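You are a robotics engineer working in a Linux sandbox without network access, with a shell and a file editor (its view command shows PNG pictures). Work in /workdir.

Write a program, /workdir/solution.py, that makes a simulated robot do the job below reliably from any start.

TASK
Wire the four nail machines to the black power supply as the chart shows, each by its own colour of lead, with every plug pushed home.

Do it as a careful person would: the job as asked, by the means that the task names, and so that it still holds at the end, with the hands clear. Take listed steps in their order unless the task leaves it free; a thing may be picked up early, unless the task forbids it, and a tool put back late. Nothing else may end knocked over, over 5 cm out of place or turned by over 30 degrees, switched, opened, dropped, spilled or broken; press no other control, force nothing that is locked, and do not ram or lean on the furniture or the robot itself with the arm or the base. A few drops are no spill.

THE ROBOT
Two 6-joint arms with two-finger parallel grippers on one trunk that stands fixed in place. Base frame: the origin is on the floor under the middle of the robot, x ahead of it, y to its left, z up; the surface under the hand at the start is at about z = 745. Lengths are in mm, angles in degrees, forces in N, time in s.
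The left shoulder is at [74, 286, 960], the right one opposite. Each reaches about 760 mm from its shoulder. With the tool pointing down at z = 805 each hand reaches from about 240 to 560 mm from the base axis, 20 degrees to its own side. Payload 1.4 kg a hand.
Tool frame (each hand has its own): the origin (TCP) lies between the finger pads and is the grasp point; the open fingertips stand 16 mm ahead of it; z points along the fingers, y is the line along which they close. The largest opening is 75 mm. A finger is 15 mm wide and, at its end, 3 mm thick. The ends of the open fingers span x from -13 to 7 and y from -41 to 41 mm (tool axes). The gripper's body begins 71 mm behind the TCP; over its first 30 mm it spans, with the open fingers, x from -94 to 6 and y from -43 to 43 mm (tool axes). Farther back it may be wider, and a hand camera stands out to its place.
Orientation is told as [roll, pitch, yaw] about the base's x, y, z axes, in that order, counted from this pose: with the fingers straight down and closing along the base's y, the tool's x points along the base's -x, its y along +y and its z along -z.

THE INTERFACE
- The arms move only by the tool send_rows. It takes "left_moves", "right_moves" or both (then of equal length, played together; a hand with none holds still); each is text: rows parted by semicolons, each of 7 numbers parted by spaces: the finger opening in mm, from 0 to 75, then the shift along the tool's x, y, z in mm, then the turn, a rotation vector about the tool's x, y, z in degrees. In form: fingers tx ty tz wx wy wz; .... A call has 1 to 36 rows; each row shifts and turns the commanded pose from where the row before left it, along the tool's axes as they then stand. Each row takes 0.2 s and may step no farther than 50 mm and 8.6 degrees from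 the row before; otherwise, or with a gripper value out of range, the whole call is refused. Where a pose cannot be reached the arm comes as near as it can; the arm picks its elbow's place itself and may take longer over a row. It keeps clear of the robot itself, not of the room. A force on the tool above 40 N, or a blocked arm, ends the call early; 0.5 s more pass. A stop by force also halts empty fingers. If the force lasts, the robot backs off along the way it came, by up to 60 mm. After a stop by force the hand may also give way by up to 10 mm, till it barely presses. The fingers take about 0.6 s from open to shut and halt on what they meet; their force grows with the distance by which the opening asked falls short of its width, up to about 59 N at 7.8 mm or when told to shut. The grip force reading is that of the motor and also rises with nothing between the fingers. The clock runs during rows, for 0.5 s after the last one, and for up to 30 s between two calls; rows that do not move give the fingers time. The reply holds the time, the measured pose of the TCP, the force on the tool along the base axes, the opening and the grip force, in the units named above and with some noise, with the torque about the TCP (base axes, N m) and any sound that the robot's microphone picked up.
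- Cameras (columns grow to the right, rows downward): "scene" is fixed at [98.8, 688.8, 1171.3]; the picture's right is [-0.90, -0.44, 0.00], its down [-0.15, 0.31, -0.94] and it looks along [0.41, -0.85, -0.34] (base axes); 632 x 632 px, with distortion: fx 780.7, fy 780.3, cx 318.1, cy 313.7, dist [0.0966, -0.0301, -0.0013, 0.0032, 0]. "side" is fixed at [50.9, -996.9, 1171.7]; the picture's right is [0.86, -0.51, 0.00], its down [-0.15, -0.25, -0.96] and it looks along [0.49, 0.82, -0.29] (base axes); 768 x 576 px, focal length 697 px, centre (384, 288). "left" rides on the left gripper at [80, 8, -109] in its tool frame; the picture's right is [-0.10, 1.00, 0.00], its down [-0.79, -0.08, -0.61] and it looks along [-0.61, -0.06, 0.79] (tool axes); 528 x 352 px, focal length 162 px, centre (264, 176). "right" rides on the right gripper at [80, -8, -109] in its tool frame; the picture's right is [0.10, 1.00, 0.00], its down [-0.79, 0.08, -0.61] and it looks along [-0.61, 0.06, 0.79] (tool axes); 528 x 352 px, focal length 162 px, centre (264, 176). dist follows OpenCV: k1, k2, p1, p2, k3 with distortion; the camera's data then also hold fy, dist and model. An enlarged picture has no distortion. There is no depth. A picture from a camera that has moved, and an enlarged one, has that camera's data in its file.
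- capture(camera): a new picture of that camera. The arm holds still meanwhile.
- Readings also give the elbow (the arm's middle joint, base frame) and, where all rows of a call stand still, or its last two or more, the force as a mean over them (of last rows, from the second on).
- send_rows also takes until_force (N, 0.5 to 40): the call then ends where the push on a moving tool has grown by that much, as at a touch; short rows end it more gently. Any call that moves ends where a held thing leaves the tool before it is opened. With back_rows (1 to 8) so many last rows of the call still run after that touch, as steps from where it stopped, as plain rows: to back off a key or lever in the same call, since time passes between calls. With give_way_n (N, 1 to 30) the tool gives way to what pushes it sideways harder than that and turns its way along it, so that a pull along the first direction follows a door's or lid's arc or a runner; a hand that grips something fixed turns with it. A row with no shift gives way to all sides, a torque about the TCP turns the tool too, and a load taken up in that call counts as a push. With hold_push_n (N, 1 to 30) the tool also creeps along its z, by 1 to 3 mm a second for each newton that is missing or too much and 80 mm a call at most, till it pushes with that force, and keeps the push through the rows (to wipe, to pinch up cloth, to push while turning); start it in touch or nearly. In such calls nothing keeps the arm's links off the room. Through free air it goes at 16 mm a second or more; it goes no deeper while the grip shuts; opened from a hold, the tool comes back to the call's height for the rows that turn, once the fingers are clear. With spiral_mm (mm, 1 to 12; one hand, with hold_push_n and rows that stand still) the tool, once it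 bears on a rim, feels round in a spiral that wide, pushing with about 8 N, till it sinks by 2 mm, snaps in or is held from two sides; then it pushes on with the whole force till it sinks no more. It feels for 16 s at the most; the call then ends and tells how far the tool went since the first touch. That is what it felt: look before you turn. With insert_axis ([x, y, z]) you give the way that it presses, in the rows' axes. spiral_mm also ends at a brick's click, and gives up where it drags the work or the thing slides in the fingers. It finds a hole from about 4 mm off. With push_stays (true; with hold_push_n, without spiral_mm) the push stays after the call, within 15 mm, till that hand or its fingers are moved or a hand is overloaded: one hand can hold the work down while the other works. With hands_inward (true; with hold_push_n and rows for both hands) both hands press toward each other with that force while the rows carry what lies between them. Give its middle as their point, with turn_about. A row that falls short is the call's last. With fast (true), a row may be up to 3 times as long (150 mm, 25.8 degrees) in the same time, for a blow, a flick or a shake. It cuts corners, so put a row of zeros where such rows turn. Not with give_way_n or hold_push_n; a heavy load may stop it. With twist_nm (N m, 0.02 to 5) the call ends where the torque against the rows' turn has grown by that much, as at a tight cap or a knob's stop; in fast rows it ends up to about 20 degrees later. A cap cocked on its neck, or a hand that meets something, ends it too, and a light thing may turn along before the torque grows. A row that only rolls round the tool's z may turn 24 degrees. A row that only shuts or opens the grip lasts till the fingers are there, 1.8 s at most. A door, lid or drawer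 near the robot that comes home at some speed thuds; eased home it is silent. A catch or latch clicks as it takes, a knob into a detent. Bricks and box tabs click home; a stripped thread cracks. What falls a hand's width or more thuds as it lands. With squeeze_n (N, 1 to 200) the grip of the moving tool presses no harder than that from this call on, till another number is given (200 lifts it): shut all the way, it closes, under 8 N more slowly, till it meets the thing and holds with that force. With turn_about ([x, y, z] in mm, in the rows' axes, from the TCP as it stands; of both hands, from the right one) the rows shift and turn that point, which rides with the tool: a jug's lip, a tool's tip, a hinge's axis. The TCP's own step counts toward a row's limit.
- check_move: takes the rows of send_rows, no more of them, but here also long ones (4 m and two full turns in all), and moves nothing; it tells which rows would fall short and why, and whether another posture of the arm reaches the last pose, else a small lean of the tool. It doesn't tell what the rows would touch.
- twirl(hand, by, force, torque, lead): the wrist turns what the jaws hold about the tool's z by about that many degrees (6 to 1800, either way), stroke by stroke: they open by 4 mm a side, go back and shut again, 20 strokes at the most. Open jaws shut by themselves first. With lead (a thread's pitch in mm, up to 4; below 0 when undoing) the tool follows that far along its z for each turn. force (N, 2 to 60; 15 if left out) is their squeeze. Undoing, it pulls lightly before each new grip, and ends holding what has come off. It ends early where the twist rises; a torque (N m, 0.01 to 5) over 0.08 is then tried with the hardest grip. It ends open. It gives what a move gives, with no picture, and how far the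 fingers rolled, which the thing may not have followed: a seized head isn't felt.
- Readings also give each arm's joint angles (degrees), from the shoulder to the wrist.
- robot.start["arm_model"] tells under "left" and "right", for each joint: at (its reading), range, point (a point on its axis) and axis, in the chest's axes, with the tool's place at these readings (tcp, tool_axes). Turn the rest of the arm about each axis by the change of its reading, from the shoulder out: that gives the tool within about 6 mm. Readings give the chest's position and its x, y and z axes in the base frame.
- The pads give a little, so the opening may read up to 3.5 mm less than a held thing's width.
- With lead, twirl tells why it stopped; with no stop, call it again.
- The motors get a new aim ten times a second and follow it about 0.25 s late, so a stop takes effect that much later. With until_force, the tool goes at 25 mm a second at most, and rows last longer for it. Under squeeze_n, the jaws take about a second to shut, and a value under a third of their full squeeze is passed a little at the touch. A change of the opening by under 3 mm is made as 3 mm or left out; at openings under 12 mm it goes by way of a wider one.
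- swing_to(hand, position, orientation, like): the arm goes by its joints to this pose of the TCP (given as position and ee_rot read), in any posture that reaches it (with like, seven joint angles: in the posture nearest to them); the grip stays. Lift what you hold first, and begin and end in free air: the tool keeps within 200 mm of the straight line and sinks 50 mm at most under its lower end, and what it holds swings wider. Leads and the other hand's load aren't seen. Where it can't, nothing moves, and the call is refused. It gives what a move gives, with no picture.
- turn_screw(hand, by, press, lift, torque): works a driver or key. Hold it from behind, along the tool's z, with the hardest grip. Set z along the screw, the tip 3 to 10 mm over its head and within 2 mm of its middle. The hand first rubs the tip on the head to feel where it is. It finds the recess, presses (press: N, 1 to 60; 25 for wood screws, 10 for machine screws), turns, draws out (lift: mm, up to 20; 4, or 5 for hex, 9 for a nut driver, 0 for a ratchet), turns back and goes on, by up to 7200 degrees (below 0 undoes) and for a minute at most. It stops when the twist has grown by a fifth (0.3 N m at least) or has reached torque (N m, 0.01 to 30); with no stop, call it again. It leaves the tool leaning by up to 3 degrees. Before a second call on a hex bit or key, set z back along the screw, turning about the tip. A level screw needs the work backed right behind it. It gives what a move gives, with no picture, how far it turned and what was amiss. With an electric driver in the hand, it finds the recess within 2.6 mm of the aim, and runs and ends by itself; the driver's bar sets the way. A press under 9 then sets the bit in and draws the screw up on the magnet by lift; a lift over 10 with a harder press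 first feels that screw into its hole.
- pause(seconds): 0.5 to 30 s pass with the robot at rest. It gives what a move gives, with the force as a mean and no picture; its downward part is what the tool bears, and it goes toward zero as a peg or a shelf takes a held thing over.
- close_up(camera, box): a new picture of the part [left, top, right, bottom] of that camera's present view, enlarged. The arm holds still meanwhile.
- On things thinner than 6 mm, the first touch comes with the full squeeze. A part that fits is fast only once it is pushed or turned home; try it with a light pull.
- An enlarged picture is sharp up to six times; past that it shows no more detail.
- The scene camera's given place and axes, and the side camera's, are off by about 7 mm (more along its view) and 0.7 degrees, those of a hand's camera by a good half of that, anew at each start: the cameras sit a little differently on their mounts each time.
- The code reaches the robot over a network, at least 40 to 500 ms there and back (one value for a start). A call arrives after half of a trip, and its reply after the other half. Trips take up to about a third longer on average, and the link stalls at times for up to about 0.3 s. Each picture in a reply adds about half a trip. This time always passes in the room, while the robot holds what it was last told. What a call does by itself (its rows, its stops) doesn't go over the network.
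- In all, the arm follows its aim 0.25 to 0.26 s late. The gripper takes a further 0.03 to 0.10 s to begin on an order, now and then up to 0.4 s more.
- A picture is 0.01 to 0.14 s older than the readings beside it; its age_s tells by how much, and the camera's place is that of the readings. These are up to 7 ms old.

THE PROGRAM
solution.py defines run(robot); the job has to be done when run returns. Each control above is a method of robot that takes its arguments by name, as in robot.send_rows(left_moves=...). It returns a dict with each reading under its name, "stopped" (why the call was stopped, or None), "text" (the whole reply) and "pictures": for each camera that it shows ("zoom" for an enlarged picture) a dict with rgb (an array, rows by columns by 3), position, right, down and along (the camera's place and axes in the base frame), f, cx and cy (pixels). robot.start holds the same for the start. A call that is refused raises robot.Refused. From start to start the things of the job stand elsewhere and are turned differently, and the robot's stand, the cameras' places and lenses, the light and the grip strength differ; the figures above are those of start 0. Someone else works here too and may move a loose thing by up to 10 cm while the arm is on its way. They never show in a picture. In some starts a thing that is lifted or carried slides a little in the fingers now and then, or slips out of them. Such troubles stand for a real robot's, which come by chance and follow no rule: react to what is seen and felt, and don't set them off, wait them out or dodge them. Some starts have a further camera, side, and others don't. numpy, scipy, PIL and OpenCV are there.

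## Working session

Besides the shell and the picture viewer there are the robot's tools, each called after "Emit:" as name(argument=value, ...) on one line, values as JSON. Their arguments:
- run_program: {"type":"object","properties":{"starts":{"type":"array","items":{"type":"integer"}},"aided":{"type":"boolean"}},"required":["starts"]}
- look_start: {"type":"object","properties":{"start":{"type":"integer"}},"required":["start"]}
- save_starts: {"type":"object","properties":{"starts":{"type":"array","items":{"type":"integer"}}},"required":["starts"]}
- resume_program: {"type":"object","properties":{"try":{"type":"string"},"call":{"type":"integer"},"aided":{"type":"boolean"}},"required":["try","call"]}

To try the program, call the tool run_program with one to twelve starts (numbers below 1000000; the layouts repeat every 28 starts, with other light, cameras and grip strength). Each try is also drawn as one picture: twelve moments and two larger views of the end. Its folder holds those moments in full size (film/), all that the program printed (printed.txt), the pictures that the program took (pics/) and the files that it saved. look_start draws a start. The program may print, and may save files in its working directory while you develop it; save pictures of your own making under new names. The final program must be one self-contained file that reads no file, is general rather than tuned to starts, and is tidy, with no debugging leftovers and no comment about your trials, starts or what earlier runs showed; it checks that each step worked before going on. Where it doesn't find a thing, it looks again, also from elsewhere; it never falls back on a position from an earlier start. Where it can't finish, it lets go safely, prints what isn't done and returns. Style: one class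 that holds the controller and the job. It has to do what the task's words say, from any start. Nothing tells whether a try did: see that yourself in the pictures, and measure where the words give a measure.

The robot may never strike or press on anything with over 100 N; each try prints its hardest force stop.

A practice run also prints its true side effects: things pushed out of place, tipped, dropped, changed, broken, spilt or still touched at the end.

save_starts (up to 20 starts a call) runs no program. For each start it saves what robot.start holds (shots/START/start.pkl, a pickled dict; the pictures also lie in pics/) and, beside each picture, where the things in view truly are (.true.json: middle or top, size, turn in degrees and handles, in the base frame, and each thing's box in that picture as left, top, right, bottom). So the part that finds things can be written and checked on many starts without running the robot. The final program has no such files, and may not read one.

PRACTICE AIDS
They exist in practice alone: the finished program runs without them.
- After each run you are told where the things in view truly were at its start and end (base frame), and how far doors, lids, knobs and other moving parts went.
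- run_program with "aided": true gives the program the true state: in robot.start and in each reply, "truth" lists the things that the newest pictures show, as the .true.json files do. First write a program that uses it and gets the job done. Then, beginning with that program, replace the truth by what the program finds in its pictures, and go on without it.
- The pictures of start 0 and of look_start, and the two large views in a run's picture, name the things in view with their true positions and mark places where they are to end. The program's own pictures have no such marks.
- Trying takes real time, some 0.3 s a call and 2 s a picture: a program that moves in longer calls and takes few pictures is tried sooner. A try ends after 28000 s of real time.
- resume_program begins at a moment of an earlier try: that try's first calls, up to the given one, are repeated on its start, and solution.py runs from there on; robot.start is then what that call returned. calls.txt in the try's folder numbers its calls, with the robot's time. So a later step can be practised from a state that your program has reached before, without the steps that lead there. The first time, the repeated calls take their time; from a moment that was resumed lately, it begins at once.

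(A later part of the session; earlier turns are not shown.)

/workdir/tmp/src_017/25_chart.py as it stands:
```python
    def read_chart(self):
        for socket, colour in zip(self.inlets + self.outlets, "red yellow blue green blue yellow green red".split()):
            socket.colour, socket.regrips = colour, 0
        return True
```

```bash
cd /workdir && cat src/00_head.py src/10_arm.py
```

```text
"""Wire the four nail machines to the power supply as the chart shows.

Lengths are in mm and poses are 4x4 matrices. The job is worked out in the bench
frame: the base frame, levelled and shifted so that the bench top is z = 0.
"""
from contextlib import suppress
from itertools import permutations, product
from types import SimpleNamespace as Record

import cv2
import numpy as np
from scipy import ndimage, sparse
from scipy.spatial.transform import Rotation

UP = np.array([0.0, 0.0, 1.0])
TOOL_DOWN = np.diag([-1.0, 1.0, -1.0])
JOINTS = [0, 1, 3, 4, 5, 6]  # the readings that belong to real joints
STIFFNESS = np.array([70e3, 70e3, 70e3, 9e3, 9e3, 9e3])  # of the joints, N mm a radian
MOUNT = (146, 416, 833, 893)  # the slab that carries the arms: its front, half its width, bottom and top
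BENCH_GUESS = 745.0

# Paints: hue, its tolerance, least and greatest saturation.
LEADS = {"red": (358, 13, 0.5, 1.0), "green": (122, 28, 0.33, 1.0),
         "yellow": (47, 13, 0.52, 1.0), "blue": (223, 16, 0.42, 1.0)}
MACHINES = {"nail drill": (352, 20, 0.17, 0.5), "wax warmer": (282, 32, 0.15, 0.6),
            "brush cleaner": (172, 24, 0.2, 0.75)}
WHITE_MACHINE, SUPPLY = "dust fan", "power supply"

# A plug is measured from its shoulder, where the metal barrel leaves the body.
PLUG_RADIUS = 6.0
BARREL = 9.0
BODY = ((0.0, 6.0), (-28.0, 6.0))  # (place along the axis, radius)
RELIEF = ((-28.0, 4.1), (-38.0, 2.8))
SOCKET_HEIGHT = 34.0
SOCKET_RADII = (3.2, 5.4, 8.8, 11.5)  # hole, gap, metal ring, surrounding face
# Blocks behind a socket: half their width, from and to which depth, height.
MACHINE_SIZE = ((55, 1, 110, 66), (45, 8, 85, 106))
OUTLET_SIZE = ((32, 1, 220, 66),)
PLUGGED_SIZE = ((6, -45, 0, 41),)

TILT = 35.0  # lean of the hand that keeps its body off the machines
OPENING = 22.0
FINGER_END = np.array([-0.5, 0.0, 16.0])  # the middle of the fingers' ends, in tool axes
BODY_HOLD = -13.0  # where along a plug the fingers' ends take it
# Grips: where along the lead, whether the hand faces against it, and its leans. Only the first can push a plug in.
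PLUGGING = Record(hold=BODY_HOLD, flip=0, tilt=TILT, roll=0)
GRIPS = [PLUGGING] + [Record(hold=hold, flip=flip, tilt=tilt, roll=roll) for hold, flip, (tilt, roll) in product(
    (BODY_HOLD, -50, -65, -80, -100, -120, -145), (0, 180), ((5, 0), (25, 0), (8, 18), (8, -18)))]
SURE = 0.62  # the share of its outline from which on a plug is beyond doubt
STRAIN = 16.0  # the hand trails its command by more than this only where something holds it back
FLEX = 0.33  # mm by which the arm bends for each newton without the motors reading it
# Balls (x, y, z, radius) in tool axes that cover the fingers, the gripper's body, the wrist and the camera.
HAND = np.array([(x, side * y, z, r) for side in (-1, 1) for x, y, z, r in (
    (3, 13, 13, 3), (-5, 13, 13, 3), (-22, 18, -8, 4), (-42, 24, -31, 5), (-78, 30, -53, 6), (0, 20, -25, 6),
    (0, 30, -55, 6), (-84, 34, -80, 11), (-44, 34, -80, 11), (-4, 34, -80, 11), (-44, 0, -125, 33),
    (-44, 0, -170, 42), (35, 4, -120, 9), (87, 6, -118, 20))], float)


def unit(v):
    return v / np.linalg.norm(v, axis=-1, keepdims=True)


def turn(vector):
    return cv2.Rodrigues(np.asarray(vector, float))[0]


def turn_of(matrix):
    return Rotation.from_matrix(matrix).as_rotvec()


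def pose(rotation, position):
    result = np.eye(4)
    result[:3, :3], result[:3, 3] = rotation, position
    return result


def inverse(frame):
    return pose(frame[:3, :3].T, -frame[:3, :3].T @ frame[:3, 3])


def apply(frame, points):
    return points @ frame[:3, :3].T + frame[:3, 3]


def shifted(frame, shift):
    return pose(frame[:3, :3], frame[:3, 3] + shift)


def heading(yaw):
    return np.array([np.cos(np.radians(yaw)), np.sin(np.radians(yaw)), 0.0])


def yaw_of(vector):
    return np.degrees(np.arctan2(vector[1], vector[0]))


def wrap(angle):
    return (angle + 180) % 360 - 180


def attitude(yaw, tilt, roll=0.0):
    """Tool axes that face yaw, the fingers leaning forward by tilt and sideways by roll."""
    yaw, tilt, roll = np.radians([yaw, tilt, roll])
    return turn([0, 0, yaw]) @ turn([roll, 0, 0]) @ turn([0, -tilt, 0]) @ TOOL_DOWN


def difference(goal, frame):
    """The shift and the rotation vector that lead from frame to goal."""
    return goal[:3, 3] - frame[:3, 3], turn_of(goal[:3, :3] @ frame[:3, :3].T)


def line(start, goal, step, angle=7.0):
    """Evenly spaced poses after start, up to goal."""
    shift, spin = difference(goal, start)
    count = int(np.ceil(max(1, np.linalg.norm(shift) / step, np.degrees(np.linalg.norm(spin)) / angle)))
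    return [pose(turn(spin * k) @ start[:3, :3], start[:3, 3] + shift * k)
            for k in np.arange(1, count + 1) / count]


def hand_gap(*beyond):
    """The hand's distance from a block, from how far its balls lie beyond the block in each direction."""
    return np.min(np.linalg.norm(np.maximum(beyond, 0), axis=0) - HAND[:, 3])


def project(view, points):
    """Pixel (column, row) of points; what lies behind the camera falls far outside."""
    local = (points - view.camera[:3, 3]) @ view.camera[:3, :3]
    return local[..., :2] / np.maximum(local[..., 2:], 1.0) * view.f + view.centre


def sight(view, pixels):
    """Directions of pixels in the camera's own axes."""
    flat = (np.asarray(pixels, float) - view.centre) / view.f
    return unit(np.concatenate([flat, np.ones_like(flat[..., :1])], axis=-1))


def sample(image, pixels):
    return cv2.remap(image, pixels.astype(np.float32), None, cv2.INTER_LINEAR)


def in_sight(view, pixels):
    """Which pixels lie in the picture and clear of the camera's own gripper."""
    x, y = np.moveaxis((pixels - view.centre) / view.f, -1, 0)
    hand = (y > -0.22) & (np.abs(x) < np.minimum(0.65 * (y + 0.3), 0.6) + view.opening / 280)
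    return ~hand & (pixels >= 0).all(-1) & (pixels <= np.array(view.rgb.shape[1::-1]) - 1).all(-1)


def between_fingers(view, points):
    """Which points the camera sees through the gap between fingers that hold a plug."""
    eye, points = apply(inverse(view.tool), view.camera[:3, 3]), apply(inverse(view.tool), points)
    clear = True
    for normal, offset, half in (([1, 0, 0], 6.0, 6.8), ([1, 0, -0.87], -21.0, 5.3)):
        share = (offset - eye @ normal) / ((points - eye) @ normal)
        clear = clear & (np.abs(eye[1] + share * (points[..., 1] - eye[1])) < half)
    return clear


def grid(origin, across, down, columns, rows):
    """Points of a plane, laid out like a picture."""
    return origin + np.multiply.outer(rows, down)[:, None] + np.multiply.outer(columns, across)[None]


def meeting(origins, directions):
    """The point nearest to a bundle of rays, or to each of several bundles."""
    normal = np.eye(3) * (1 + 1e-9) - directions[..., :, None] * directions[..., None, :]
    return np.linalg.solve(normal.sum(-3), (normal @ origins[..., None]).sum(-3))[..., 0]


def crossings(origins, rays, height, within):
    """Points near a height in which three or more rays meet, the best supported first."""
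    origins, rays, places = np.reshape(origins, (-1, 3)), np.reshape(rays, (-1, 3)), []
    pairs = np.argwhere(np.triu(np.abs(rays @ rays.T) < 0.97))
    points = meeting(origins[pairs], rays[pairs])
    close = np.linalg.norm(np.cross(points - origins[pairs[:, 0]], rays[pairs[:, 0]]), axis=1) < 1.8
    points = points[close & (np.abs(points[:, 2] - height) < within)]
    support = np.linalg.norm(np.cross(points[:, None] - origins, rays), axis=2) < 1.8
    while len(support) and support.sum(1).max() >= 3:
        best = support[support.sum(1).argmax()].copy()
        point = meeting(origins[best], rays[best])
        if (rays[best] @ rays[best].T).min() < 0.97:
            places.append(point)
        support &= ~best & (np.linalg.norm(np.cross(point - origins, rays), axis=1) > 5)
    return places


def hsv(rgb):
    return np.moveaxis(cv2.cvtColor(rgb.astype(np.float32) / 255, cv2.COLOR_RGB2HSV), -1, 0)


def painted(rgb, paint):
    """Where a picture shows a paint."""
    hue, tolerance, least, greatest = paint
    h, s, v = hsv(rgb)
    return (np.abs(wrap(h - hue)) < tolerance) & (s >= least) & (s <= greatest) & (s * v > 0.06)


def cabled(rgb, but=None):
    """Where a picture shows any lead, but for one colour."""
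    masks = [painted(rgb, (hue, tolerance, 0.75 * least, 1.0))
             for colour, (hue, tolerance, least, _) in LEADS.items() if colour != but]
    return np.any(masks, axis=0).astype(np.float32)


def strength(rgb, paint):
    """How much of a paint each pixel holds; grey, white and black hold none."""
    h, s, v = hsv(rgb)
    return s * v * np.exp(-0.5 * (wrap(h - paint[0]) / paint[1]) ** 2) * np.minimum(1, s / (1.4 * paint[2])) ** 2


def summit(values, index):
    """The place of a sampled peak, to a fraction of a sample."""
    if not 0 < index < len(values) - 1:
        return float(index)
    before, top, after = values[index - 1:index + 2]
    return index + 0.5 * (after - before) / max(2 * top - before - after, 1e-9)


class Wirer:
    """The controller of both arms and the wiring job."""

    # What an arm's readings miss: six joint zeros, the camera's shift and turn on its mount,
    # the sag of the shoulder and of two wrist joints per mm of lever, and the first joint's play.
    ERROR_MEAN = np.r_[np.zeros(12), 1.8e-5, 9e-5, 14e-5, 0.002]
    ERROR_SPREAD = np.r_[0.02, 0.012, 0.012, [0.05] * 3, 3, 3, 6, [0.005] * 3, 0.6e-5, 3e-5, 5e-5, 0.0006]

    def __init__(self, robot):
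        self.robot = robot
        self.level = pose(np.eye(3), -BENCH_GUESS * UP)
        self.arms = [self.make_arm("left", 1), self.make_arm("right", -1)]
        self.views, self.links = [], []
        self.inlets, self.outlets = [], []
        self.row, self.heard = None, ""
        self.voltages, self.failures = {}, []
        self.take(robot.start)
        for arm in self.arms:
            arm.aim = arm.read

    # ---- arm model

    def make_arm(self, name, side):
        start = self.robot.start
        model = start["arm_model"][name]
        chest = pose(np.array(start["chest axes"]).T, start["chest position"])
        tool = pose(turn(turn_of(np.array(model["tool_axes"]).T)), model["tcp"])
        angles = np.radians(model["at"])[JOINTS]
        picture = start["pictures"][name]
        return Record(
            name=name, side=side, rest=angles, rest_tool=chest @ tool, angles=angles,
            limits=np.radians(model["range"])[JOINTS],
            points=apply(chest, np.array(model["point"])[JOINTS]),
            axes=unit(np.array(model["axis"])[JOINTS] @ chest[:3, :3].T),
            mount=inverse(self.reading(start, name)) @ self.camera_of(picture),
            f=picture["f"], size=np.array(picture["rgb"].shape[1::-1]), gains=np.ones(3),
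            error=self.ERROR_MEAN.copy(), play=0.0, opening=start[name + "_gripper_width"], held=None, lost=False)

    @staticmethod
    def reading(reply, name):
        rotation = Rotation.from_euler("xyz", reply[name + "_ee_rot"], degrees=True).as_matrix()
        return pose(rotation @ TOOL_DOWN, reply[name + "_position"])

    @staticmethod
    def camera_of(picture):
        axes = np.c_[picture["right"], picture["down"], picture["along"]]
        return pose(turn(turn_of(axes)), picture["position"])

    @staticmethod
    def chain(arm, angles):
        """The tool's pose and each joint's point and axis at these angles (base frame)."""
        rotation, shift = np.eye(3), np.zeros(3)
        points, axes = np.empty((6, 3)), np.empty((6, 3))
        for k in range(6):
            points[k], axes[k] = rotation @ arm.points[k] + shift, rotation @ arm.axes[k]
            rotation = rotation @ turn(arm.axes[k] * (angles[k] - arm.rest[k]))
            shift = points[k] - rotation @ arm.points[k]
        return pose(rotation, shift) @ arm.rest_tool, points, axes

    def solve(self, arm, goal):
        """True joint angles for a pose of the tool, or None where it is too far."""
        goal = inverse(self.level) @ goal
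        bearing = yaw_of(apply(goal, np.array([-44.0, 0, -166])) - arm.points[0])
        sense = np.sign(arm.axes[0, 2])
        angles = np.radians([sense * bearing, 45, 80, 40, 90, sense * wrap(bearing - yaw_of(-goal[:3, 0]))])
        for _ in range(16):
            tool, points, axes = self.chain(arm, angles)
            shift, spin = difference(goal, tool)
            miss = np.r_[shift, 200 * spin]
            if np.abs(miss).max() < 0.2:
                return angles
            slope = np.vstack([np.cross(axes, tool[:3, 3] - points).T, 200 * axes.T])
            step = np.linalg.solve(slope.T @ slope + 25 * np.eye(6), slope.T @ miss)
            angles = angles + step * min(1.0, 0.6 / np.abs(step).max())
        return None

    def reach(self, arm, goal):
        """What is left at a pose, in degrees of the tightest joint or mm from the mount; negative if out of reach."""
        angles = self.solve(arm, goal)
        if angles is None:
            return -90.0
        room = np.minimum(angles - arm.limits[:, 0], arm.limits[:, 1] - angles) - np.abs(arm.error[:6])
        x, y, z = apply(self.chain(arm, angles - arm.error[:6])[0], HAND[:, :3]).T
        gap = hand_gap(x - MOUNT[0], np.abs(y) - MOUNT[1], np.maximum(MOUNT[2] - z, z - MOUNT[3]))
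        return min(np.degrees(room).min(), np.degrees(angles[2]) - 28, gap - 19)

    def correction(self, arm, angles, play, error):
        """The motion from where the motors read the hand to where it truly is (base frame)."""
        tool, points, axes = self.chain(arm, angles)
        lever = np.sum(np.cross(points[5] + 25 * tool[:3, 2] - points, -UP) * axes, axis=1)
        true = angles + error[:6]
        true[[1, 3, 4]] += error[12:15] * lever[[1, 3, 4]]
        true[0] += error[15] * play
        return self.chain(arm, true)[0] @ inverse(tool)

    def tool(self, arm):
        return self.level @ self.correction(arm, arm.angles, arm.play, arm.error) @ arm.read

    def as_read(self, arm, goal):
        """What the motors have to read for the tool to be truly at goal."""
        angles = self.solve(arm, goal)
        angles = arm.angles if angles is None else angles - arm.error[:6]
        return inverse(self.level @ self.correction(arm, angles, arm.play, arm.error)) @ goal

    def bearing(self, arm, read, point, force):
        """The aim that makes the soft joints hold a read pose while the tool pushes with a force at a point."""
        angles = self.solve(arm, self.level @ read)
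        angles = arm.angles if angles is None else angles
        tool, points, axes = self.chain(arm, angles)
        torques = np.cross(axes, apply(inverse(self.level), point) - points) @ (force @ self.level[:3, :3])
        return self.chain(arm, angles + torques / STIFFNESS)[0] @ inverse(tool) @ read

    def take(self, reply):
        """Keep the readings and the sounds of a reply."""
        self.heard += reply.get("heard") or ""
        for arm in self.arms:
            angles = np.radians(reply[arm.name + "_joint angles"])[JOINTS]
            arm.play = np.clip(arm.play - (angles[0] - arm.angles[0]) / self.ERROR_MEAN[15], -1, 1)
            arm.angles, arm.read = angles, self.reading(reply, arm.name)
            arm.width = reply[arm.name + "_gripper_width"]

    def other(self, arm):
        return self.arms[arm is self.arms[0]]

    # ---- motion

    def send(self, arm, aims):
        """Lead the commanded pose through some aims; False if the robot stopped early or fell short."""
        for first in range(0, len(aims), 36):
            rows = []
            for aim in aims[first:first + 36]:
                step = inverse(arm.aim) @ aim
                numbers = [arm.opening, *step[:3, 3], *np.degrees(turn_of(step[:3, :3]))]
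                rows.append(" ".join(f"{number:.3f}" for number in numbers))
                arm.aim = aim
            reply = self.robot.send_rows(**{arm.name + "_moves": "; ".join(rows)})
            self.take(reply)
            if reply["stopped"]:
                self.take(self.robot.pause(seconds=1.5))
            if reply["stopped"] or "out of reach" in reply["text"]:
                self.log("  SHORT", reply["text"].partition("(row")[2][:80])
                arm.aim, arm.lost = arm.read, True
                return False
        return True

    def regain(self, arm):
        """Make the commanded pose known again after the robot has changed it, by giving it outright in free air."""
        self.nudge(arm, max(0, 90 - self.tool(arm)[2, 3]) * UP)
        aim = arm.read
        angles = Rotation.from_matrix(aim[:3, :3] @ TOOL_DOWN).as_euler("xyz", degrees=True)
        with suppress(self.robot.Refused):
            self.take(self.robot.swing_to(hand=arm.name, position=aim[:3, 3].tolist(), orientation=angles.tolist(),
                                          like=np.insert(np.degrees(arm.angles), 2, 0).tolist()))
            arm.aim, arm.lost = aim, False

    def lag(self, arm):
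        """How far the command is ahead of the hand."""
        return self.level[:3, :3] @ (arm.aim - arm.read)[:3, 3]

    def move(self, arm, goals, step=30.0):
        """Go along straight lines through poses; a carried lead that pulls taut turns the hand back."""
        aims = [arm.aim]
        for goal in goals:
            aims += line(aims[-1], self.as_read(arm, goal), min(step, 20) if arm.held else step, 8.0)
        if not arm.held:
            return self.send(arm, aims[1:] + aims[-1:])
        done = 0
        for k in range(1, len(aims)):
            if k + 1 == len(aims) or np.linalg.norm((aims[k] - aims[done])[:3, 3]) > 35:
                if not self.send(arm, aims[done + 1:k + 1]) or arm.width < 1:
                    return False
                if np.linalg.norm(self.lag(arm)) > STRAIN:
                    self.log("  STRAIN", self.lag(arm))
                    self.send(arm, aims[max(0, done - 1):k][::-1])
                    return False
                done = k
        return True

    def nudge(self, arm, shift, spin=np.zeros(3)):
        """Shift and turn the commanded pose from where it is."""
        back = self.level[:3, :3].T
        aim = pose(turn(back @ spin) @ arm.aim[:3, :3], arm.aim[:3, 3] + back @ shift)
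        return self.send(arm, line(arm.aim, aim, 5.0))

    def creep(self, arm, goal, way, within, pace=3.0):
        """Advance along way to goal in small steps, working off what friction leaves to the sides."""
        for _ in range(16):
            shift = (goal - self.tool(arm))[:3, 3]
            ahead = shift @ way
            aside = shift - ahead * way
            off = np.linalg.norm(aside)
            if (ahead < 1 and off < within) or np.linalg.norm(self.lag(arm)) > 0.7 * STRAIN:
                break
            step = np.clip(0.8 * ahead, -pace, pace * np.clip(2.5 - off / within, 0, 1))
            if not self.nudge(arm, step * way + aside * min(0.6, 3 / off)):
                return False
        return True

    def grip(self, arm, opening, rows=1):
        arm.opening = opening
        self.send(arm, [arm.aim] * rows)

    def clearance(self, goal, spare=None):
        """The hand's least distance from the machines, the supply and their plugs, but for that in spare."""
        centres, least = apply(goal, HAND[:, :3]), 99.0
        for socket in self.inlets + self.outlets:
            if np.linalg.norm(socket.centre - goal[:3, 3]) < 330:
                depth = (centres - socket.centre) @ socket.axis
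                across = np.abs((centres - socket.centre) @ np.cross(socket.axis, UP))
                for half, front, back, top in socket.size + PLUGGED_SIZE * bool(socket.plug and socket is not spare):
                    gap = hand_gap(across - half, np.maximum(front - depth, depth - back), centres[:, 2] - top)
                    least = min(least, gap)
        return least

    def swing(self, arm, start, goal):
        """Poses on the straight line from start to goal, turning the way that the wrist can."""
        first, last = self.solve(arm, start), self.solve(arm, goal)
        if first is None or last is None:
            return line(start, goal, 40, 16)
        count = int(max(np.degrees(np.abs(last - first).max()) / 15, np.linalg.norm((goal - start)[:3, 3]) / 55)) + 1
        return [pose((self.level @ self.chain(arm, first + k * (last - first))[0])[:3, :3],
                     (start + k * (goal - start))[:3, 3]) for k in np.arange(1, count + 1) / count]

    def travel(self, arm, goal):
        """Go to a pose by the lowest way that the arm can follow clear of the station."""
        if arm.lost and not arm.held:
            self.regain(arm)
        start, routes = self.tool(arm), []
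        for height, retreat in product((75, 110, 150), (0, 50, 100, -50)):
            back = -retreat * self.row.ahead if self.row else 0
            ends = [shifted(end, max(0, height - end[2, 3]) * UP + back * ((self.clearance(end) < 60) == (retreat > 0)))
                    for end in (start, goal)]
            route = [ends[0], *self.swing(arm, *ends), goal]
            flaw = max(max(0, 15 - self.clearance(stop)) + max(0, 2 - self.reach(arm, stop)) / 4 for stop in route[:-1])
            routes.append((flaw, len(routes), route))
            if flaw == 0:
                break
        route = min(routes)[2]
        return self.move(arm, [b for a, b in zip([start] + route, route) if np.abs(a - b).max() > 0.01 or b is goal])

    def park(self, arm):
        goal = pose(attitude(0, 5), [260, 420 * arm.side, 230])
        if np.linalg.norm((self.tool(arm) - goal)[:3, 3]) > 30:
            self.travel(arm, goal)

    def go(self, arm, goal):
        """Travel with the other arm out of the way."""
        self.park(self.other(arm))
        return self.travel(arm, goal) or (not arm.held and self.travel(arm, goal))
```

```bash
cd /workdir && cat src/20_survey.py src/25_chart.py
```

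```text
    # ---- pictures and self-calibration

    def look(self, arm, at=None, zoom=1.0):
        """A picture of the hand's camera, enlarged about a point if one is given."""
        view = Record(arm=arm, angles=arm.angles, play=arm.play, opening=arm.width, read=arm.read @ arm.mount,
                      f=arm.f, centre=arm.size / 2)
        if at is None:
            reply = self.robot.capture(camera=arm.name)
        else:
            self.locate(view)
            half = arm.size / zoom / 2
            middle = np.clip(project(view, at), half, arm.size - half)
            box = [int(round(edge)) for edge in np.r_[middle - half, middle + half]]
            reply = self.robot.close_up(camera=arm.name, box=box)
        picture = reply["pictures"][arm.name if at is None else "zoom"]
        view.rgb = np.clip(picture["rgb"] * arm.gains, 0, 255).astype(np.uint8)
        view.f, view.centre = picture["f"], np.array([picture["cx"], picture["cy"]]) - 0.5
        view.read = self.camera_of(picture)
        self.locate(view)
        return view

    def locate(self, view):
        """Work out where the tool and the camera truly were for a view."""
        arm, error = view.arm, view.arm.error
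        view.tool = self.level @ self.correction(arm, view.angles, view.play, error) @ view.read @ inverse(arm.mount)
        view.camera = view.tool @ pose(turn(error[9:12]) @ arm.mount[:3, :3], arm.mount[:3, 3] + error[6:9])

    def remember(self, view):
        """Add a view to the survey and link its features with those of the earlier ones."""
        rows, columns = np.indices(view.rgb.shape[:2])
        mask = in_sight(view, np.dstack([columns, rows])).astype(np.uint8)
        sift = cv2.SIFT_create(nfeatures=800, contrastThreshold=0.015)
        spots, keys = sift.detectAndCompute(cv2.cvtColor(view.rgb, cv2.COLOR_RGB2GRAY), mask)
        if len(spots) < 20:
            return
        view.keys = np.sqrt(keys / keys.sum(1, keepdims=True))
        view.rays = sight(view, np.array([spot.pt for spot in spots]) - 0.25)
        view.first = sum(len(earlier.rays) for earlier in self.views)
        self.links += [self.match(view, earlier) + [view.first, earlier.first] for earlier in self.views]
        self.views.append(view)

    @staticmethod
    def match(first, second):
        """Pairs of features in which two views see the same things."""
        alike = first.keys @ second.keys.T
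        best = alike.argmax(1)
        runner_up, winner = (1 - np.partition(alike, -2, axis=1)[:, -2:]).T
        keep = np.flatnonzero((winner < 0.64 * runner_up) & (alike.argmax(0)[best] == np.arange(len(best))))
        pairs = np.c_[keep, best[keep]]
        if len(pairs) < 18:
            return pairs[:0]
        a, b = first.rays[pairs[:, 0]], second.rays[pairs[:, 1]]
        _, fits = cv2.findEssentialMat(a[:, :2] / a[:, 2:], b[:, :2] / b[:, 2:], np.eye(3),
                                       cv2.USAC_FAST, 0.99, 0.004, 100)
        return pairs[:0] if fits is None or np.count_nonzero(fits) < 16 else pairs[fits.ravel() > 0]

    def tracks(self):
        """Features that were seen from three or more places: (thing, view, ray) of each sighting."""
        links, rays = np.concatenate(self.links), np.concatenate([view.rays for view in self.views])
        owner = np.repeat(np.arange(len(self.views)), [len(view.rays) for view in self.views])
        graph = sparse.coo_matrix((np.ones(len(links)), links.T), shape=(len(rays),) * 2)
        thing = sparse.csgraph.connected_components(graph, directed=False)[1]
        stand = np.unique([view.angles for view in self.views], axis=0, return_inverse=True)[1].ravel()
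        views, stands = (np.bincount(np.unique(np.c_[thing, by], axis=0)[:, 0]) for by in (owner, stand[owner]))
        keep = ((stands >= 3) & (views == np.bincount(thing)))[thing]
        return np.unique(thing[keep], return_inverse=True)[1], owner[keep], rays[keep]

    def calibrate(self):
        """Choose both arms' errors so that the rays to each feature meet; False if they still miss."""
        thing, owner, rays = self.tracks()
        if len(thing) < 200:
            return False
        member = sparse.csr_matrix((np.ones(len(thing)), (thing, np.arange(len(thing)))))
        weights = np.ones((len(thing), 1))

        def misses(guess):
            for arm, part in zip(self.arms, guess.reshape(2, -1)):
                arm.error = self.ERROR_MEAN + part * self.ERROR_SPREAD
            for view in self.views:
                self.locate(view)
            cameras = np.array([view.camera for view in self.views])[owner]
            eyes, lines = cameras[:, :3, 3], np.einsum("nij,nj->ni", cameras[:, :3, :3], rays)
            normal = (np.eye(3) * (1 + 1e-8) - lines[:, :, None] * lines[:, None, :]) * weights[:, None] ** 2
            points = np.linalg.solve((member @ normal.reshape(-1, 9)).reshape(-1, 3, 3),
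                                     (member @ np.einsum("nij,nj->ni", normal, eyes))[..., None])[..., 0]
            return np.cross(lines, unit(points[thing] - eyes))

        guess = np.concatenate([(arm.error - self.ERROR_MEAN) / self.ERROR_SPREAD for arm in self.arms])
        for scale in (0.05, 0.02, 0.01, 0.005, 0.003, 0.003, 0.002, 0.002, 0.002, 0.002):
            weights = 1 / (1 + np.sum(misses(guess) ** 2, 1, keepdims=True) / (2 * scale) ** 2) / (3 * scale)
            miss = (misses(guess) * weights).ravel()
            slope = np.array([(misses(guess + 1e-4 * step) * weights).ravel() - miss
                              for step in np.eye(len(guess))]) / 1e-4
            guess = guess - np.linalg.solve(slope @ slope.T + np.eye(len(guess)), slope @ miss + guess)
        self.dbg = np.sqrt(np.diag(np.linalg.inv(slope @ slope.T + np.eye(len(guess))))), len(thing), np.median(np.linalg.norm(misses(guess), axis=1))
        return np.median(np.linalg.norm(misses(guess), axis=1)) < 0.005

    # ---- the station

    def overview(self, higher):
        """Look over the bench from high up, in many postures of each arm."""
        postures = [(300, 330, 230, 0, 5, 0), (330, 380, 200, 40, 25, -15), (370, 300, 180, -55, 30, 10),
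                    (380, 180, 170, 30, 35, 15), (340, 130, 170, -90, 20, -15), (390, 130, 170, -10, 0, 0),
                    (330, 200, 180, -20, 25, -28), (350, 280, 170, -10, 30, 28), (380, 330, 170, -5, 0, 0)]
        for arm in self.arms:
            arm.opening = 0
            self.move(arm, [pose(attitude(0, 5), [300, 330 * arm.side, 230])])
        for arm in self.arms:
            for x, y, z, yaw, tilt, roll in postures:
                goal = pose(attitude(yaw * arm.side, tilt, roll * arm.side), [x, y * arm.side, z + higher])
                if self.reach(arm, goal) > 0:
                    self.move(arm, [goal])
                    self.remember(self.look(arm))

    def balance(self):
        """Take each camera's colour cast out, by the grey of the bench."""
        points = grid(np.zeros(3), heading(0), heading(90), np.arange(320, 480, 8), np.arange(-300, 500, 8))
        for arm in self.arms:
            views = [view for view in self.views if view.arm is arm]
            seen = np.concatenate([sample(v.rgb, project(v, points))[in_sight(v, project(v, points))] for v in views])
            seen = seen[(seen.max(1) > 50) & (seen.min(1) > 0.7 * seen.max(1))]
            gains = 1 / np.median(seen / seen.mean(1, keepdims=True), axis=0)
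            arm.gains = arm.gains * gains
            for view in views:
                view.rgb = np.clip(view.rgb * gains, 0, 255).astype(np.uint8)

    def find_row(self):
        """The line of the machines' fronts, roughly, from where the views agree on their colours."""
        points = grid(np.zeros(3), heading(0), heading(90), np.arange(0, 900, 6), np.arange(-900, 900, 6))
        shares = []
        for height in (12, 50):
            seen, votes = 3, 0
            for view in self.views:
                pixels = project(view, points + height * UP)
                flat, clear = sample(view.rgb, pixels), in_sight(view, pixels)
                seen = seen + clear
                votes = votes + np.array([painted(flat, paint) & clear for paint in MACHINES.values()])
            shares.append(ndimage.uniform_filter(votes / seen, (1, 3, 3)))
        shares = ndimage.uniform_filter(np.min(shares, axis=0), (1, 9, 9)).reshape(len(MACHINES), -1)
        if shares.max(1).min() < 0.15:
            return None
        points, places = points.reshape(-1, 3), []
        for share in shares:
            near = np.linalg.norm(points - points[share.argmax()], axis=1) < 90
            places.append(points[near & (share > 0.7 * share.max())].mean(0))
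        middle = np.mean(places, axis=0)
        ahead = np.cross(np.linalg.svd(places - middle)[2][0], UP)
        ahead *= np.sign(ahead @ middle)
        right = np.cross(ahead, UP)
        spread = (places - middle) @ right
        self.dbg2 = shares.max(1), np.array(places)[:, :2].ravel()
        return Record(middle=middle + right * (spread.max() + spread.min()) / 2 - 25 * ahead,
                      ahead=ahead, right=right, half=np.ptp(spread) / 2)

    def sweep(self, stops, distance, height):
        """Look at the fronts from close by, at some stops along the row."""
        row = self.row
        for arm in self.arms:
            self.park(self.other(arm))
            arm.opening = 0
            for k, along in enumerate(stops[::arm.side]):
                spot = row.middle + along * row.right
                for back, roll in product((distance, distance + 50), (0, 25)):
                    goal = pose(attitude(yaw_of(row.ahead) - 22 * (-1) ** k * arm.side, TILT, -roll * arm.side),
                                spot - back * row.ahead + height * UP)
                    if goal[1, 3] * arm.side > -90 and self.reach(arm, goal) > 3:
                        self.move(arm, [goal])
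                        self.remember(self.look(arm))
                        self.remember(self.look(arm, spot + 20 * row.ahead + SOCKET_HEIGHT * UP, 2.2))
                        break

    @staticmethod
    def ringness(patch, clear, scale):
        """How well the rings of a socket explain the clear part of a face (scale: pixels a mm) about each pixel."""
        reach = np.arange(-int(12 * scale), int(12 * scale) + 1) / scale
        radius = np.hypot(*np.meshgrid(reach, reach))
        zones = np.diff([0 * radius] + [np.clip((edge - radius) * scale + 0.5, 0, 1) for edge in SOCKET_RADII], axis=0)
        crown = np.clip(-4 * reach[:, None] / np.maximum(radius, 1) - 1.5, 0, 1) * zones[2]  # catches the light
        zones = np.array([*zones[:2], zones[2] - crown, crown, zones[3]])
        tones = np.log(patch / 100 + 0.15)
        layers = (np.dstack([tones, np.sum(tones ** 2, 2), np.ones(clear.shape)]) * clear[..., None]).astype(np.float32)
        sums = np.array([cv2.filter2D(layers, -1, zone / zones.sum()) for zone in zones])
        areas = np.maximum(sums[..., 4], 1e-4)
        flat = np.sum(sums[..., :3].sum(0) ** 2, 2) / areas.sum(0)
        explained = np.sum(np.sum(sums[..., :3] ** 2, 3) / areas, 0) - flat
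        hole, ring = (sums[part, ..., :3].mean(3).sum(0) / areas[part].sum(0) for part in ([0], [2, 3]))
        seen = np.min((areas / (zones.sum((1, 2), keepdims=True) / zones.sum()))[[0, 1, 2, 4]], 0)
        return explained / (sums[..., 3].sum(0) - flat + 0.004 * areas.sum(0)) * (ring > hole + 0.2) * (seen > 0.3)

    def rings(self, view, origin, axis, width, height, scale):
        """Socket-like spots about origin on the upright plane across axis, best first: (score, point)."""
        right = np.cross(axis, UP)
        columns, rows = (np.arange(-half - 12, half + 12.01, 1 / scale) for half in (width, height))
        points = grid(origin, right, -UP, columns, rows)
        pixels = project(view, points)
        clear = in_sight(view, pixels) | (view.opening > 8 and between_fingers(view, points))
        score = self.ringness(sample(view.rgb, pixels), clear, scale)
        edge = int(12 * scale)
        peaks = (score == ndimage.maximum_filter(score, int(8 * scale))) & (score > 0.4)
        found = [(score[i, j], origin + right * (columns[0] + summit(score[i], j) / scale)
                  - UP * (rows[0] + summit(score[:, j], i) / scale))
                 for i, j in np.argwhere(peaks[edge:-edge, edge:-edge]) + edge]
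        return sorted(found, key=lambda spot: -spot[0])

    def find_sockets(self):
        """Places where the rays to socket-like spots in several views meet."""
        row, origins, rays = self.row, [], []
        for view in self.views:
            eye, spots = view.camera[:3, 3], []
            for depth in (-30, 5, 40, 80, 120):
                foot = row.middle + row.right * ((eye - row.middle) @ row.right) + depth * row.ahead
                spots += self.rings(view, foot + SOCKET_HEIGHT * UP, row.ahead, 220, 30, 1.0)
            own = []
            for score, point in sorted(spots, key=lambda spot: -spot[0]):
                if score > 0.55 and all(np.linalg.norm(unit(point - eye) - ray) > 0.02 for ray in own):
                    own.append(unit(point - eye))
            origins += [eye] * len(own)
            rays += own
        return [place for place in crossings(origins, rays, SOCKET_HEIGHT, 25)
                if abs((place - row.middle) @ row.ahead) < 150]

    def facing(self, point, axis, count):
        """The survey's sharpest views of a spot on a front."""
        def sharpness(view):
            way = point - view.camera[:3, 3]
            return in_sight(view, project(view, point)) * view.f * (unit(way) @ axis) / np.linalg.norm(way)
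        return [view for view in sorted(self.views, key=sharpness)[-count:] if sharpness(view) > 0]

    def tint(self, points):
        """The colour of an upright patch, as a picture of one pixel."""
        patches = [sample(view.rgb, project(view, points)) for view in self.facing(points.mean((0, 1)), self.row.ahead, 4)]
        return np.median(patches or np.zeros((1, 1, 1, 3)), axis=(0, 1, 2)).reshape(1, 1, 3)

    def front_of(self, place):
        """Whose front a socket is in, by the colour beside it."""
        colour = self.tint(grid(place, self.row.right, UP, np.r_[-28:-13:2, 14:29:2], np.arange(-8, 5, 3)))
        names = [name for name, paint in MACHINES.items() if painted(colour, paint).all()]
        return names[0] if names else WHITE_MACHINE if colour.mean() > 60 else SUPPLY

    @staticmethod
    def front_axis(views, place, guess):
        """The way into a machine: the turn of its front at which its foot and its writing come out level."""
        yaws, total = yaw_of(guess) + np.arange(-35, 35.1), 0
        for view in views:
            scores = []
            for yaw in yaws:
                pixels = project(view, grid(place, heading(yaw - 90), UP, np.arange(-45, 46), np.arange(-40, 29)))
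                clear = in_sight(view, pixels)
                steps = np.diff(np.log(sample(view.rgb, pixels) + 20.0), axis=0) * (clear[1:] & clear[:-1])[..., None]
                scores.append(np.sum(steps.mean(1) ** 2))
            total = total + np.array(scores)
        return heading(yaws[0] + summit(total, total.argmax()))

    def level_bench(self, sockets):
        """Tilt and shift the frame so that plugs and sockets lie at their heights; returns that motion."""
        points = [place - SOCKET_HEIGHT * UP for place in sockets]
        height = np.median(points, axis=0)[2]
        self.reframe(pose(np.eye(3), -height * UP))
        points = [point - height * UP for point in points]
        for colour in LEADS:
            seen = [(view.camera[:3, 3], unit(self.middle(plug) - view.camera[:3, 3]))
                    for view in self.views if view.f < 1.1 * view.arm.f
                    for plug in self.spot_plugs(view, colour) if plug.scores[0] > 0.75]
            if seen:
                points += [place - PLUG_RADIUS * UP for place in crossings(*zip(*seen), PLUG_RADIUS, 15)[:2]]
        points = np.array(points)
        middle = points.mean(0) * [1, 1, 0]
        terms, weights = np.c_[(points - middle)[:, :2], np.ones(len(points))], np.ones(len(points))
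        for _ in range(8):
            plane = np.linalg.solve(terms.T * weights @ terms + np.diag([600, 600, 0]), terms.T * weights @ points[:, 2])
            weights = 1 / (1 + (points[:, 2] - terms @ plane) ** 2)
        self.dbg4 = height, np.degrees(plane[:2]), points[:, 2] - terms @ plane
        rotation = turn([-plane[1], plane[0], 0])
        motion = pose(rotation, middle - rotation @ (middle + plane[2] * UP))
        self.reframe(motion)
        return motion @ pose(np.eye(3), -height * UP)

    def reframe(self, motion):
        self.level = motion @ self.level
        for view in self.views:
            self.locate(view)

    def map_station(self):
        """Name the sockets and note the bodies they are in; False unless all eight were found."""
        fronts = {}
        for place in self.find_sockets():
            fronts.setdefault(self.front_of(place), []).append(place)
        names = [*MACHINES, WHITE_MACHINE]
        if any(name not in fronts for name in names) or len(fronts.get(SUPPLY, [])) < 4:
            return False
        outlets = sorted(fronts[SUPPLY][:4], key=lambda place: place @ self.row.right)
        if np.ptp(np.diff(outlets, axis=0), axis=0).max() > 6:
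            return False
        places = np.array([fronts[name][0] for name in names] + outlets)
        inlets, outlets = apply(self.level_bench(places), places).reshape(2, 4, 3)
        right = np.linalg.svd((inlets - inlets.mean(0)) * [1, 1, 0])[2][0]
        self.row.right = right * np.sign(right @ self.row.right)
        self.row.ahead, self.row.middle = np.cross(UP, self.row.right), inlets.mean(0) * [1, 1, 0]
        self.inlets = [Record(name=name, centre=place, size=MACHINE_SIZE, plug=False, regrips=0,
                              axis=self.front_axis(self.facing(place, self.row.ahead, 6), place, self.row.ahead))
                       for name, place in zip(names, inlets)]
        axis = unit(np.cross(UP, [-3, -1, 1, 3] @ outlets))
        self.outlets = [Record(name=f"outlet {k + 1}", centre=place, axis=axis, size=OUTLET_SIZE, plug=False, regrips=0)
                        for k, place in enumerate(outlets)]
        return True

    def find_again(self, socket):
        """Look for an empty socket about its known place; if it is seen, move all of its front there."""
        self.views, self.links = [], []
        self.sweep((socket.centre - self.row.middle) @ self.row.right + np.linspace(-120, 120, 5), 70, 140)
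        is_outlet = socket.size is OUTLET_SIZE
        for place in self.find_sockets():
            if self.front_of(place) != (SUPPLY if is_outlet else socket.name):
                continue
            found = Record(centre=place, axis=self.front_axis(self.facing(place, socket.axis, 6), place, socket.axis))
            if is_outlet and max(LEADS, key=lambda colour: self.label_fit(self.voltages[colour], found)) != socket.colour:
                continue
            rotation = turn(np.radians(yaw_of(found.axis) - yaw_of(socket.axis)) * UP)
            motion = pose(rotation, place - rotation @ socket.centre)
            self.log("  AGAIN", socket.name, place - socket.centre, yaw_of(found.axis) - yaw_of(socket.axis))
            for moved in self.outlets if is_outlet else [socket]:
                moved.centre, moved.axis = apply(motion, moved.centre), found.axis
            return True
        self.log("  NOTAGAIN", socket.name)
        return False

    def survey(self):
        """Calibrate the arms, map the station and read the chart, looking again from elsewhere if need be."""
        for attempt, (distance, height) in enumerate([(60, 130), (100, 140), (30, 150)]):
            if attempt != 1 or self.row is None:
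                self.overview(25 * attempt)
                if not self.calibrate():
                    continue
                self.balance()
                self.row = self.find_row()
            if self.row is not None:
                self.sweep(np.linspace(-1, 1, 11) * (self.row.half + 40), distance, height)
                if self.calibrate() and self.map_station() and self.read_chart():
                    return True
        return False


    # ---- the chart

    def find_chart(self):
        """Both ends of each lead drawn on the chart, from the plane behind the row on which the views agree best."""
        row, best = self.row, None
        views = [view for view in self.views if view.f < 1.1 * view.arm.f]
        paints = [np.dstack([strength(view.rgb, paint) for paint in LEADS.values()]) for view in views]
        for depth, lean in product(range(120, 400, 10), range(0, 41, 10)):
            down = turn(-np.radians(lean) * row.right) @ -UP
            points = grid(row.middle + depth * row.ahead + 150 * UP, row.right, down,
                          np.arange(-700, 700, 4), np.arange(-201, 111, 3))
            seen, votes = 2, 0
            for view, paint in zip(views, paints):
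                pixels = project(view, points)
                clear = in_sight(view, pixels)[..., None]
                seen, votes = seen + clear, votes + np.minimum(1, sample(paint, pixels) / 0.25) * clear
            shares = votes / seen
            strokes = np.maximum(0, shares - np.maximum(np.roll(shares, 5, 0), np.roll(shares, -5, 0)))
            scores = ndimage.uniform_filter(strokes ** 2, (7, 41, 1)).max(0).prod(1)
            if best is None or scores.max() > best[0]:
                best = scores.max(), scores.argmax(), points, strokes
        _, column, points, strokes = best
        bars = ndimage.uniform_filter1d(strokes, 35, axis=1)[:, column]
        heights = bars.argmax(0)
        pieces = ndimage.label(strokes[heights, :, range(len(LEADS))].mean(0) > 0.4 * bars.max(0).mean())[0]
        drawn = np.flatnonzero(pieces == pieces[column])
        self.log("chart", bars.max(0), len(drawn))
        if bars.max(0).min() < 0.12 or len(drawn) < 20:
            return None
        return Record(down=unit(points[1, 0] - points[0, 0]), ends=points[heights][:, drawn[[0, -1]]])

    @staticmethod
    def lettering(view, points):
        """The light writing that a view shows in a dark box on a patch, cut out with a small margin; or None."""
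        grey = cv2.cvtColor(sample(view.rgb, project(view, points)), cv2.COLOR_RGB2GRAY)
        light = grey > cv2.threshold(grey, 0, 1, cv2.THRESH_OTSU)[0]
        writing = ndimage.binary_opening(light & ndimage.binary_fill_holes(~light))
        left, top, width, height = cv2.boundingRect(ndimage.binary_dilation(writing, iterations=4).astype(np.uint8))
        return grey[top:top + height, left:left + width] if 20 < height < width < 3 * height else None

    def label_fit(self, text, outlet):
        """How well some writing, in any size, matches the label over an outlet."""
        if text is None:
            return 0.0
        points = grid(outlet.centre, np.cross(outlet.axis, UP), -UP, np.arange(-30, 30, 0.4), np.arange(-34, -7, 0.4))
        labels = [cv2.cvtColor(sample(view.rgb, project(view, points)), cv2.COLOR_RGB2GRAY)
                  for view in self.facing(outlet.centre + 30 * UP, outlet.axis, 4)]
        sizes = [(round(rows * stretch * text.shape[1] / text.shape[0]), rows)
                 for rows, stretch in product(range(24, 45), (0.9, 1.0, 1.1))]
        return max((cv2.matchTemplate(label, cv2.resize(text, size), cv2.TM_CCOEFF_NORMED).max()
                    for label, size in product(labels, sizes)), default=0.0)

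    @staticmethod
    def assign(sockets, fits, least):
        """Give each socket the lead that suits it, from a table of lead by socket; False if that is in doubt."""
        def total(order):
            return fits[range(len(order)), order].sum()

        second, best = sorted(permutations(range(len(sockets))), key=total)[-2:]
        for colour, k in zip(LEADS, best):
            sockets[k].colour = colour
        log(best, round(total(best) - total(second), 2), fits[range(4), best])
        return total(best) - total(second) > 0.03 and fits[range(len(best)), best].min() > least

    def read_chart(self):
        """Note at each socket the colour of its lead; False if the chart can't be found or read for certain."""
        row, chart, fits = self.row, self.find_chart(), []
        if chart is None:
            return False
        for left, _ in chart.ends:
            name_box = grid(left, row.right, chart.down, np.arange(-100, -20, 3), np.arange(-20, 9, 2))
            hue, saturation, _ = hsv(self.tint(name_box)).ravel()
            fits.append([np.exp(-(wrap(hue - MACHINES[inlet.name][0]) / 50) ** 2) * min(1, saturation / 0.15)
                         if inlet.name in MACHINES else 1 - 3 * saturation for inlet in self.inlets])
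        if not self.assign(self.inlets, np.array(fits), 0.2):
            return False
        boxes = np.array([grid(right, row.right, chart.down, np.arange(-20, 100, 0.7), np.arange(-34, 22, 0.7))
                          for _, right in chart.ends])
        middle = boxes.mean((0, 1, 2))
        stands = [view for view in self.facing(middle, row.ahead, 30)
                  if in_sight(view, project(view, boxes[:, ::10, ::10])).all()]
        for stand in stands[:-5:-1]:
            self.go(stand.arm, stand.tool)
            view = self.look(stand.arm, middle, 2)
            texts = [self.lettering(view, box) for box in boxes]
            fits = np.array([[self.label_fit(text, outlet) for outlet in self.outlets] for text in texts])
            if self.assign(self.outlets, fits, 0.6):
                self.voltages = dict(zip(LEADS, texts))
                return True
        return False
```

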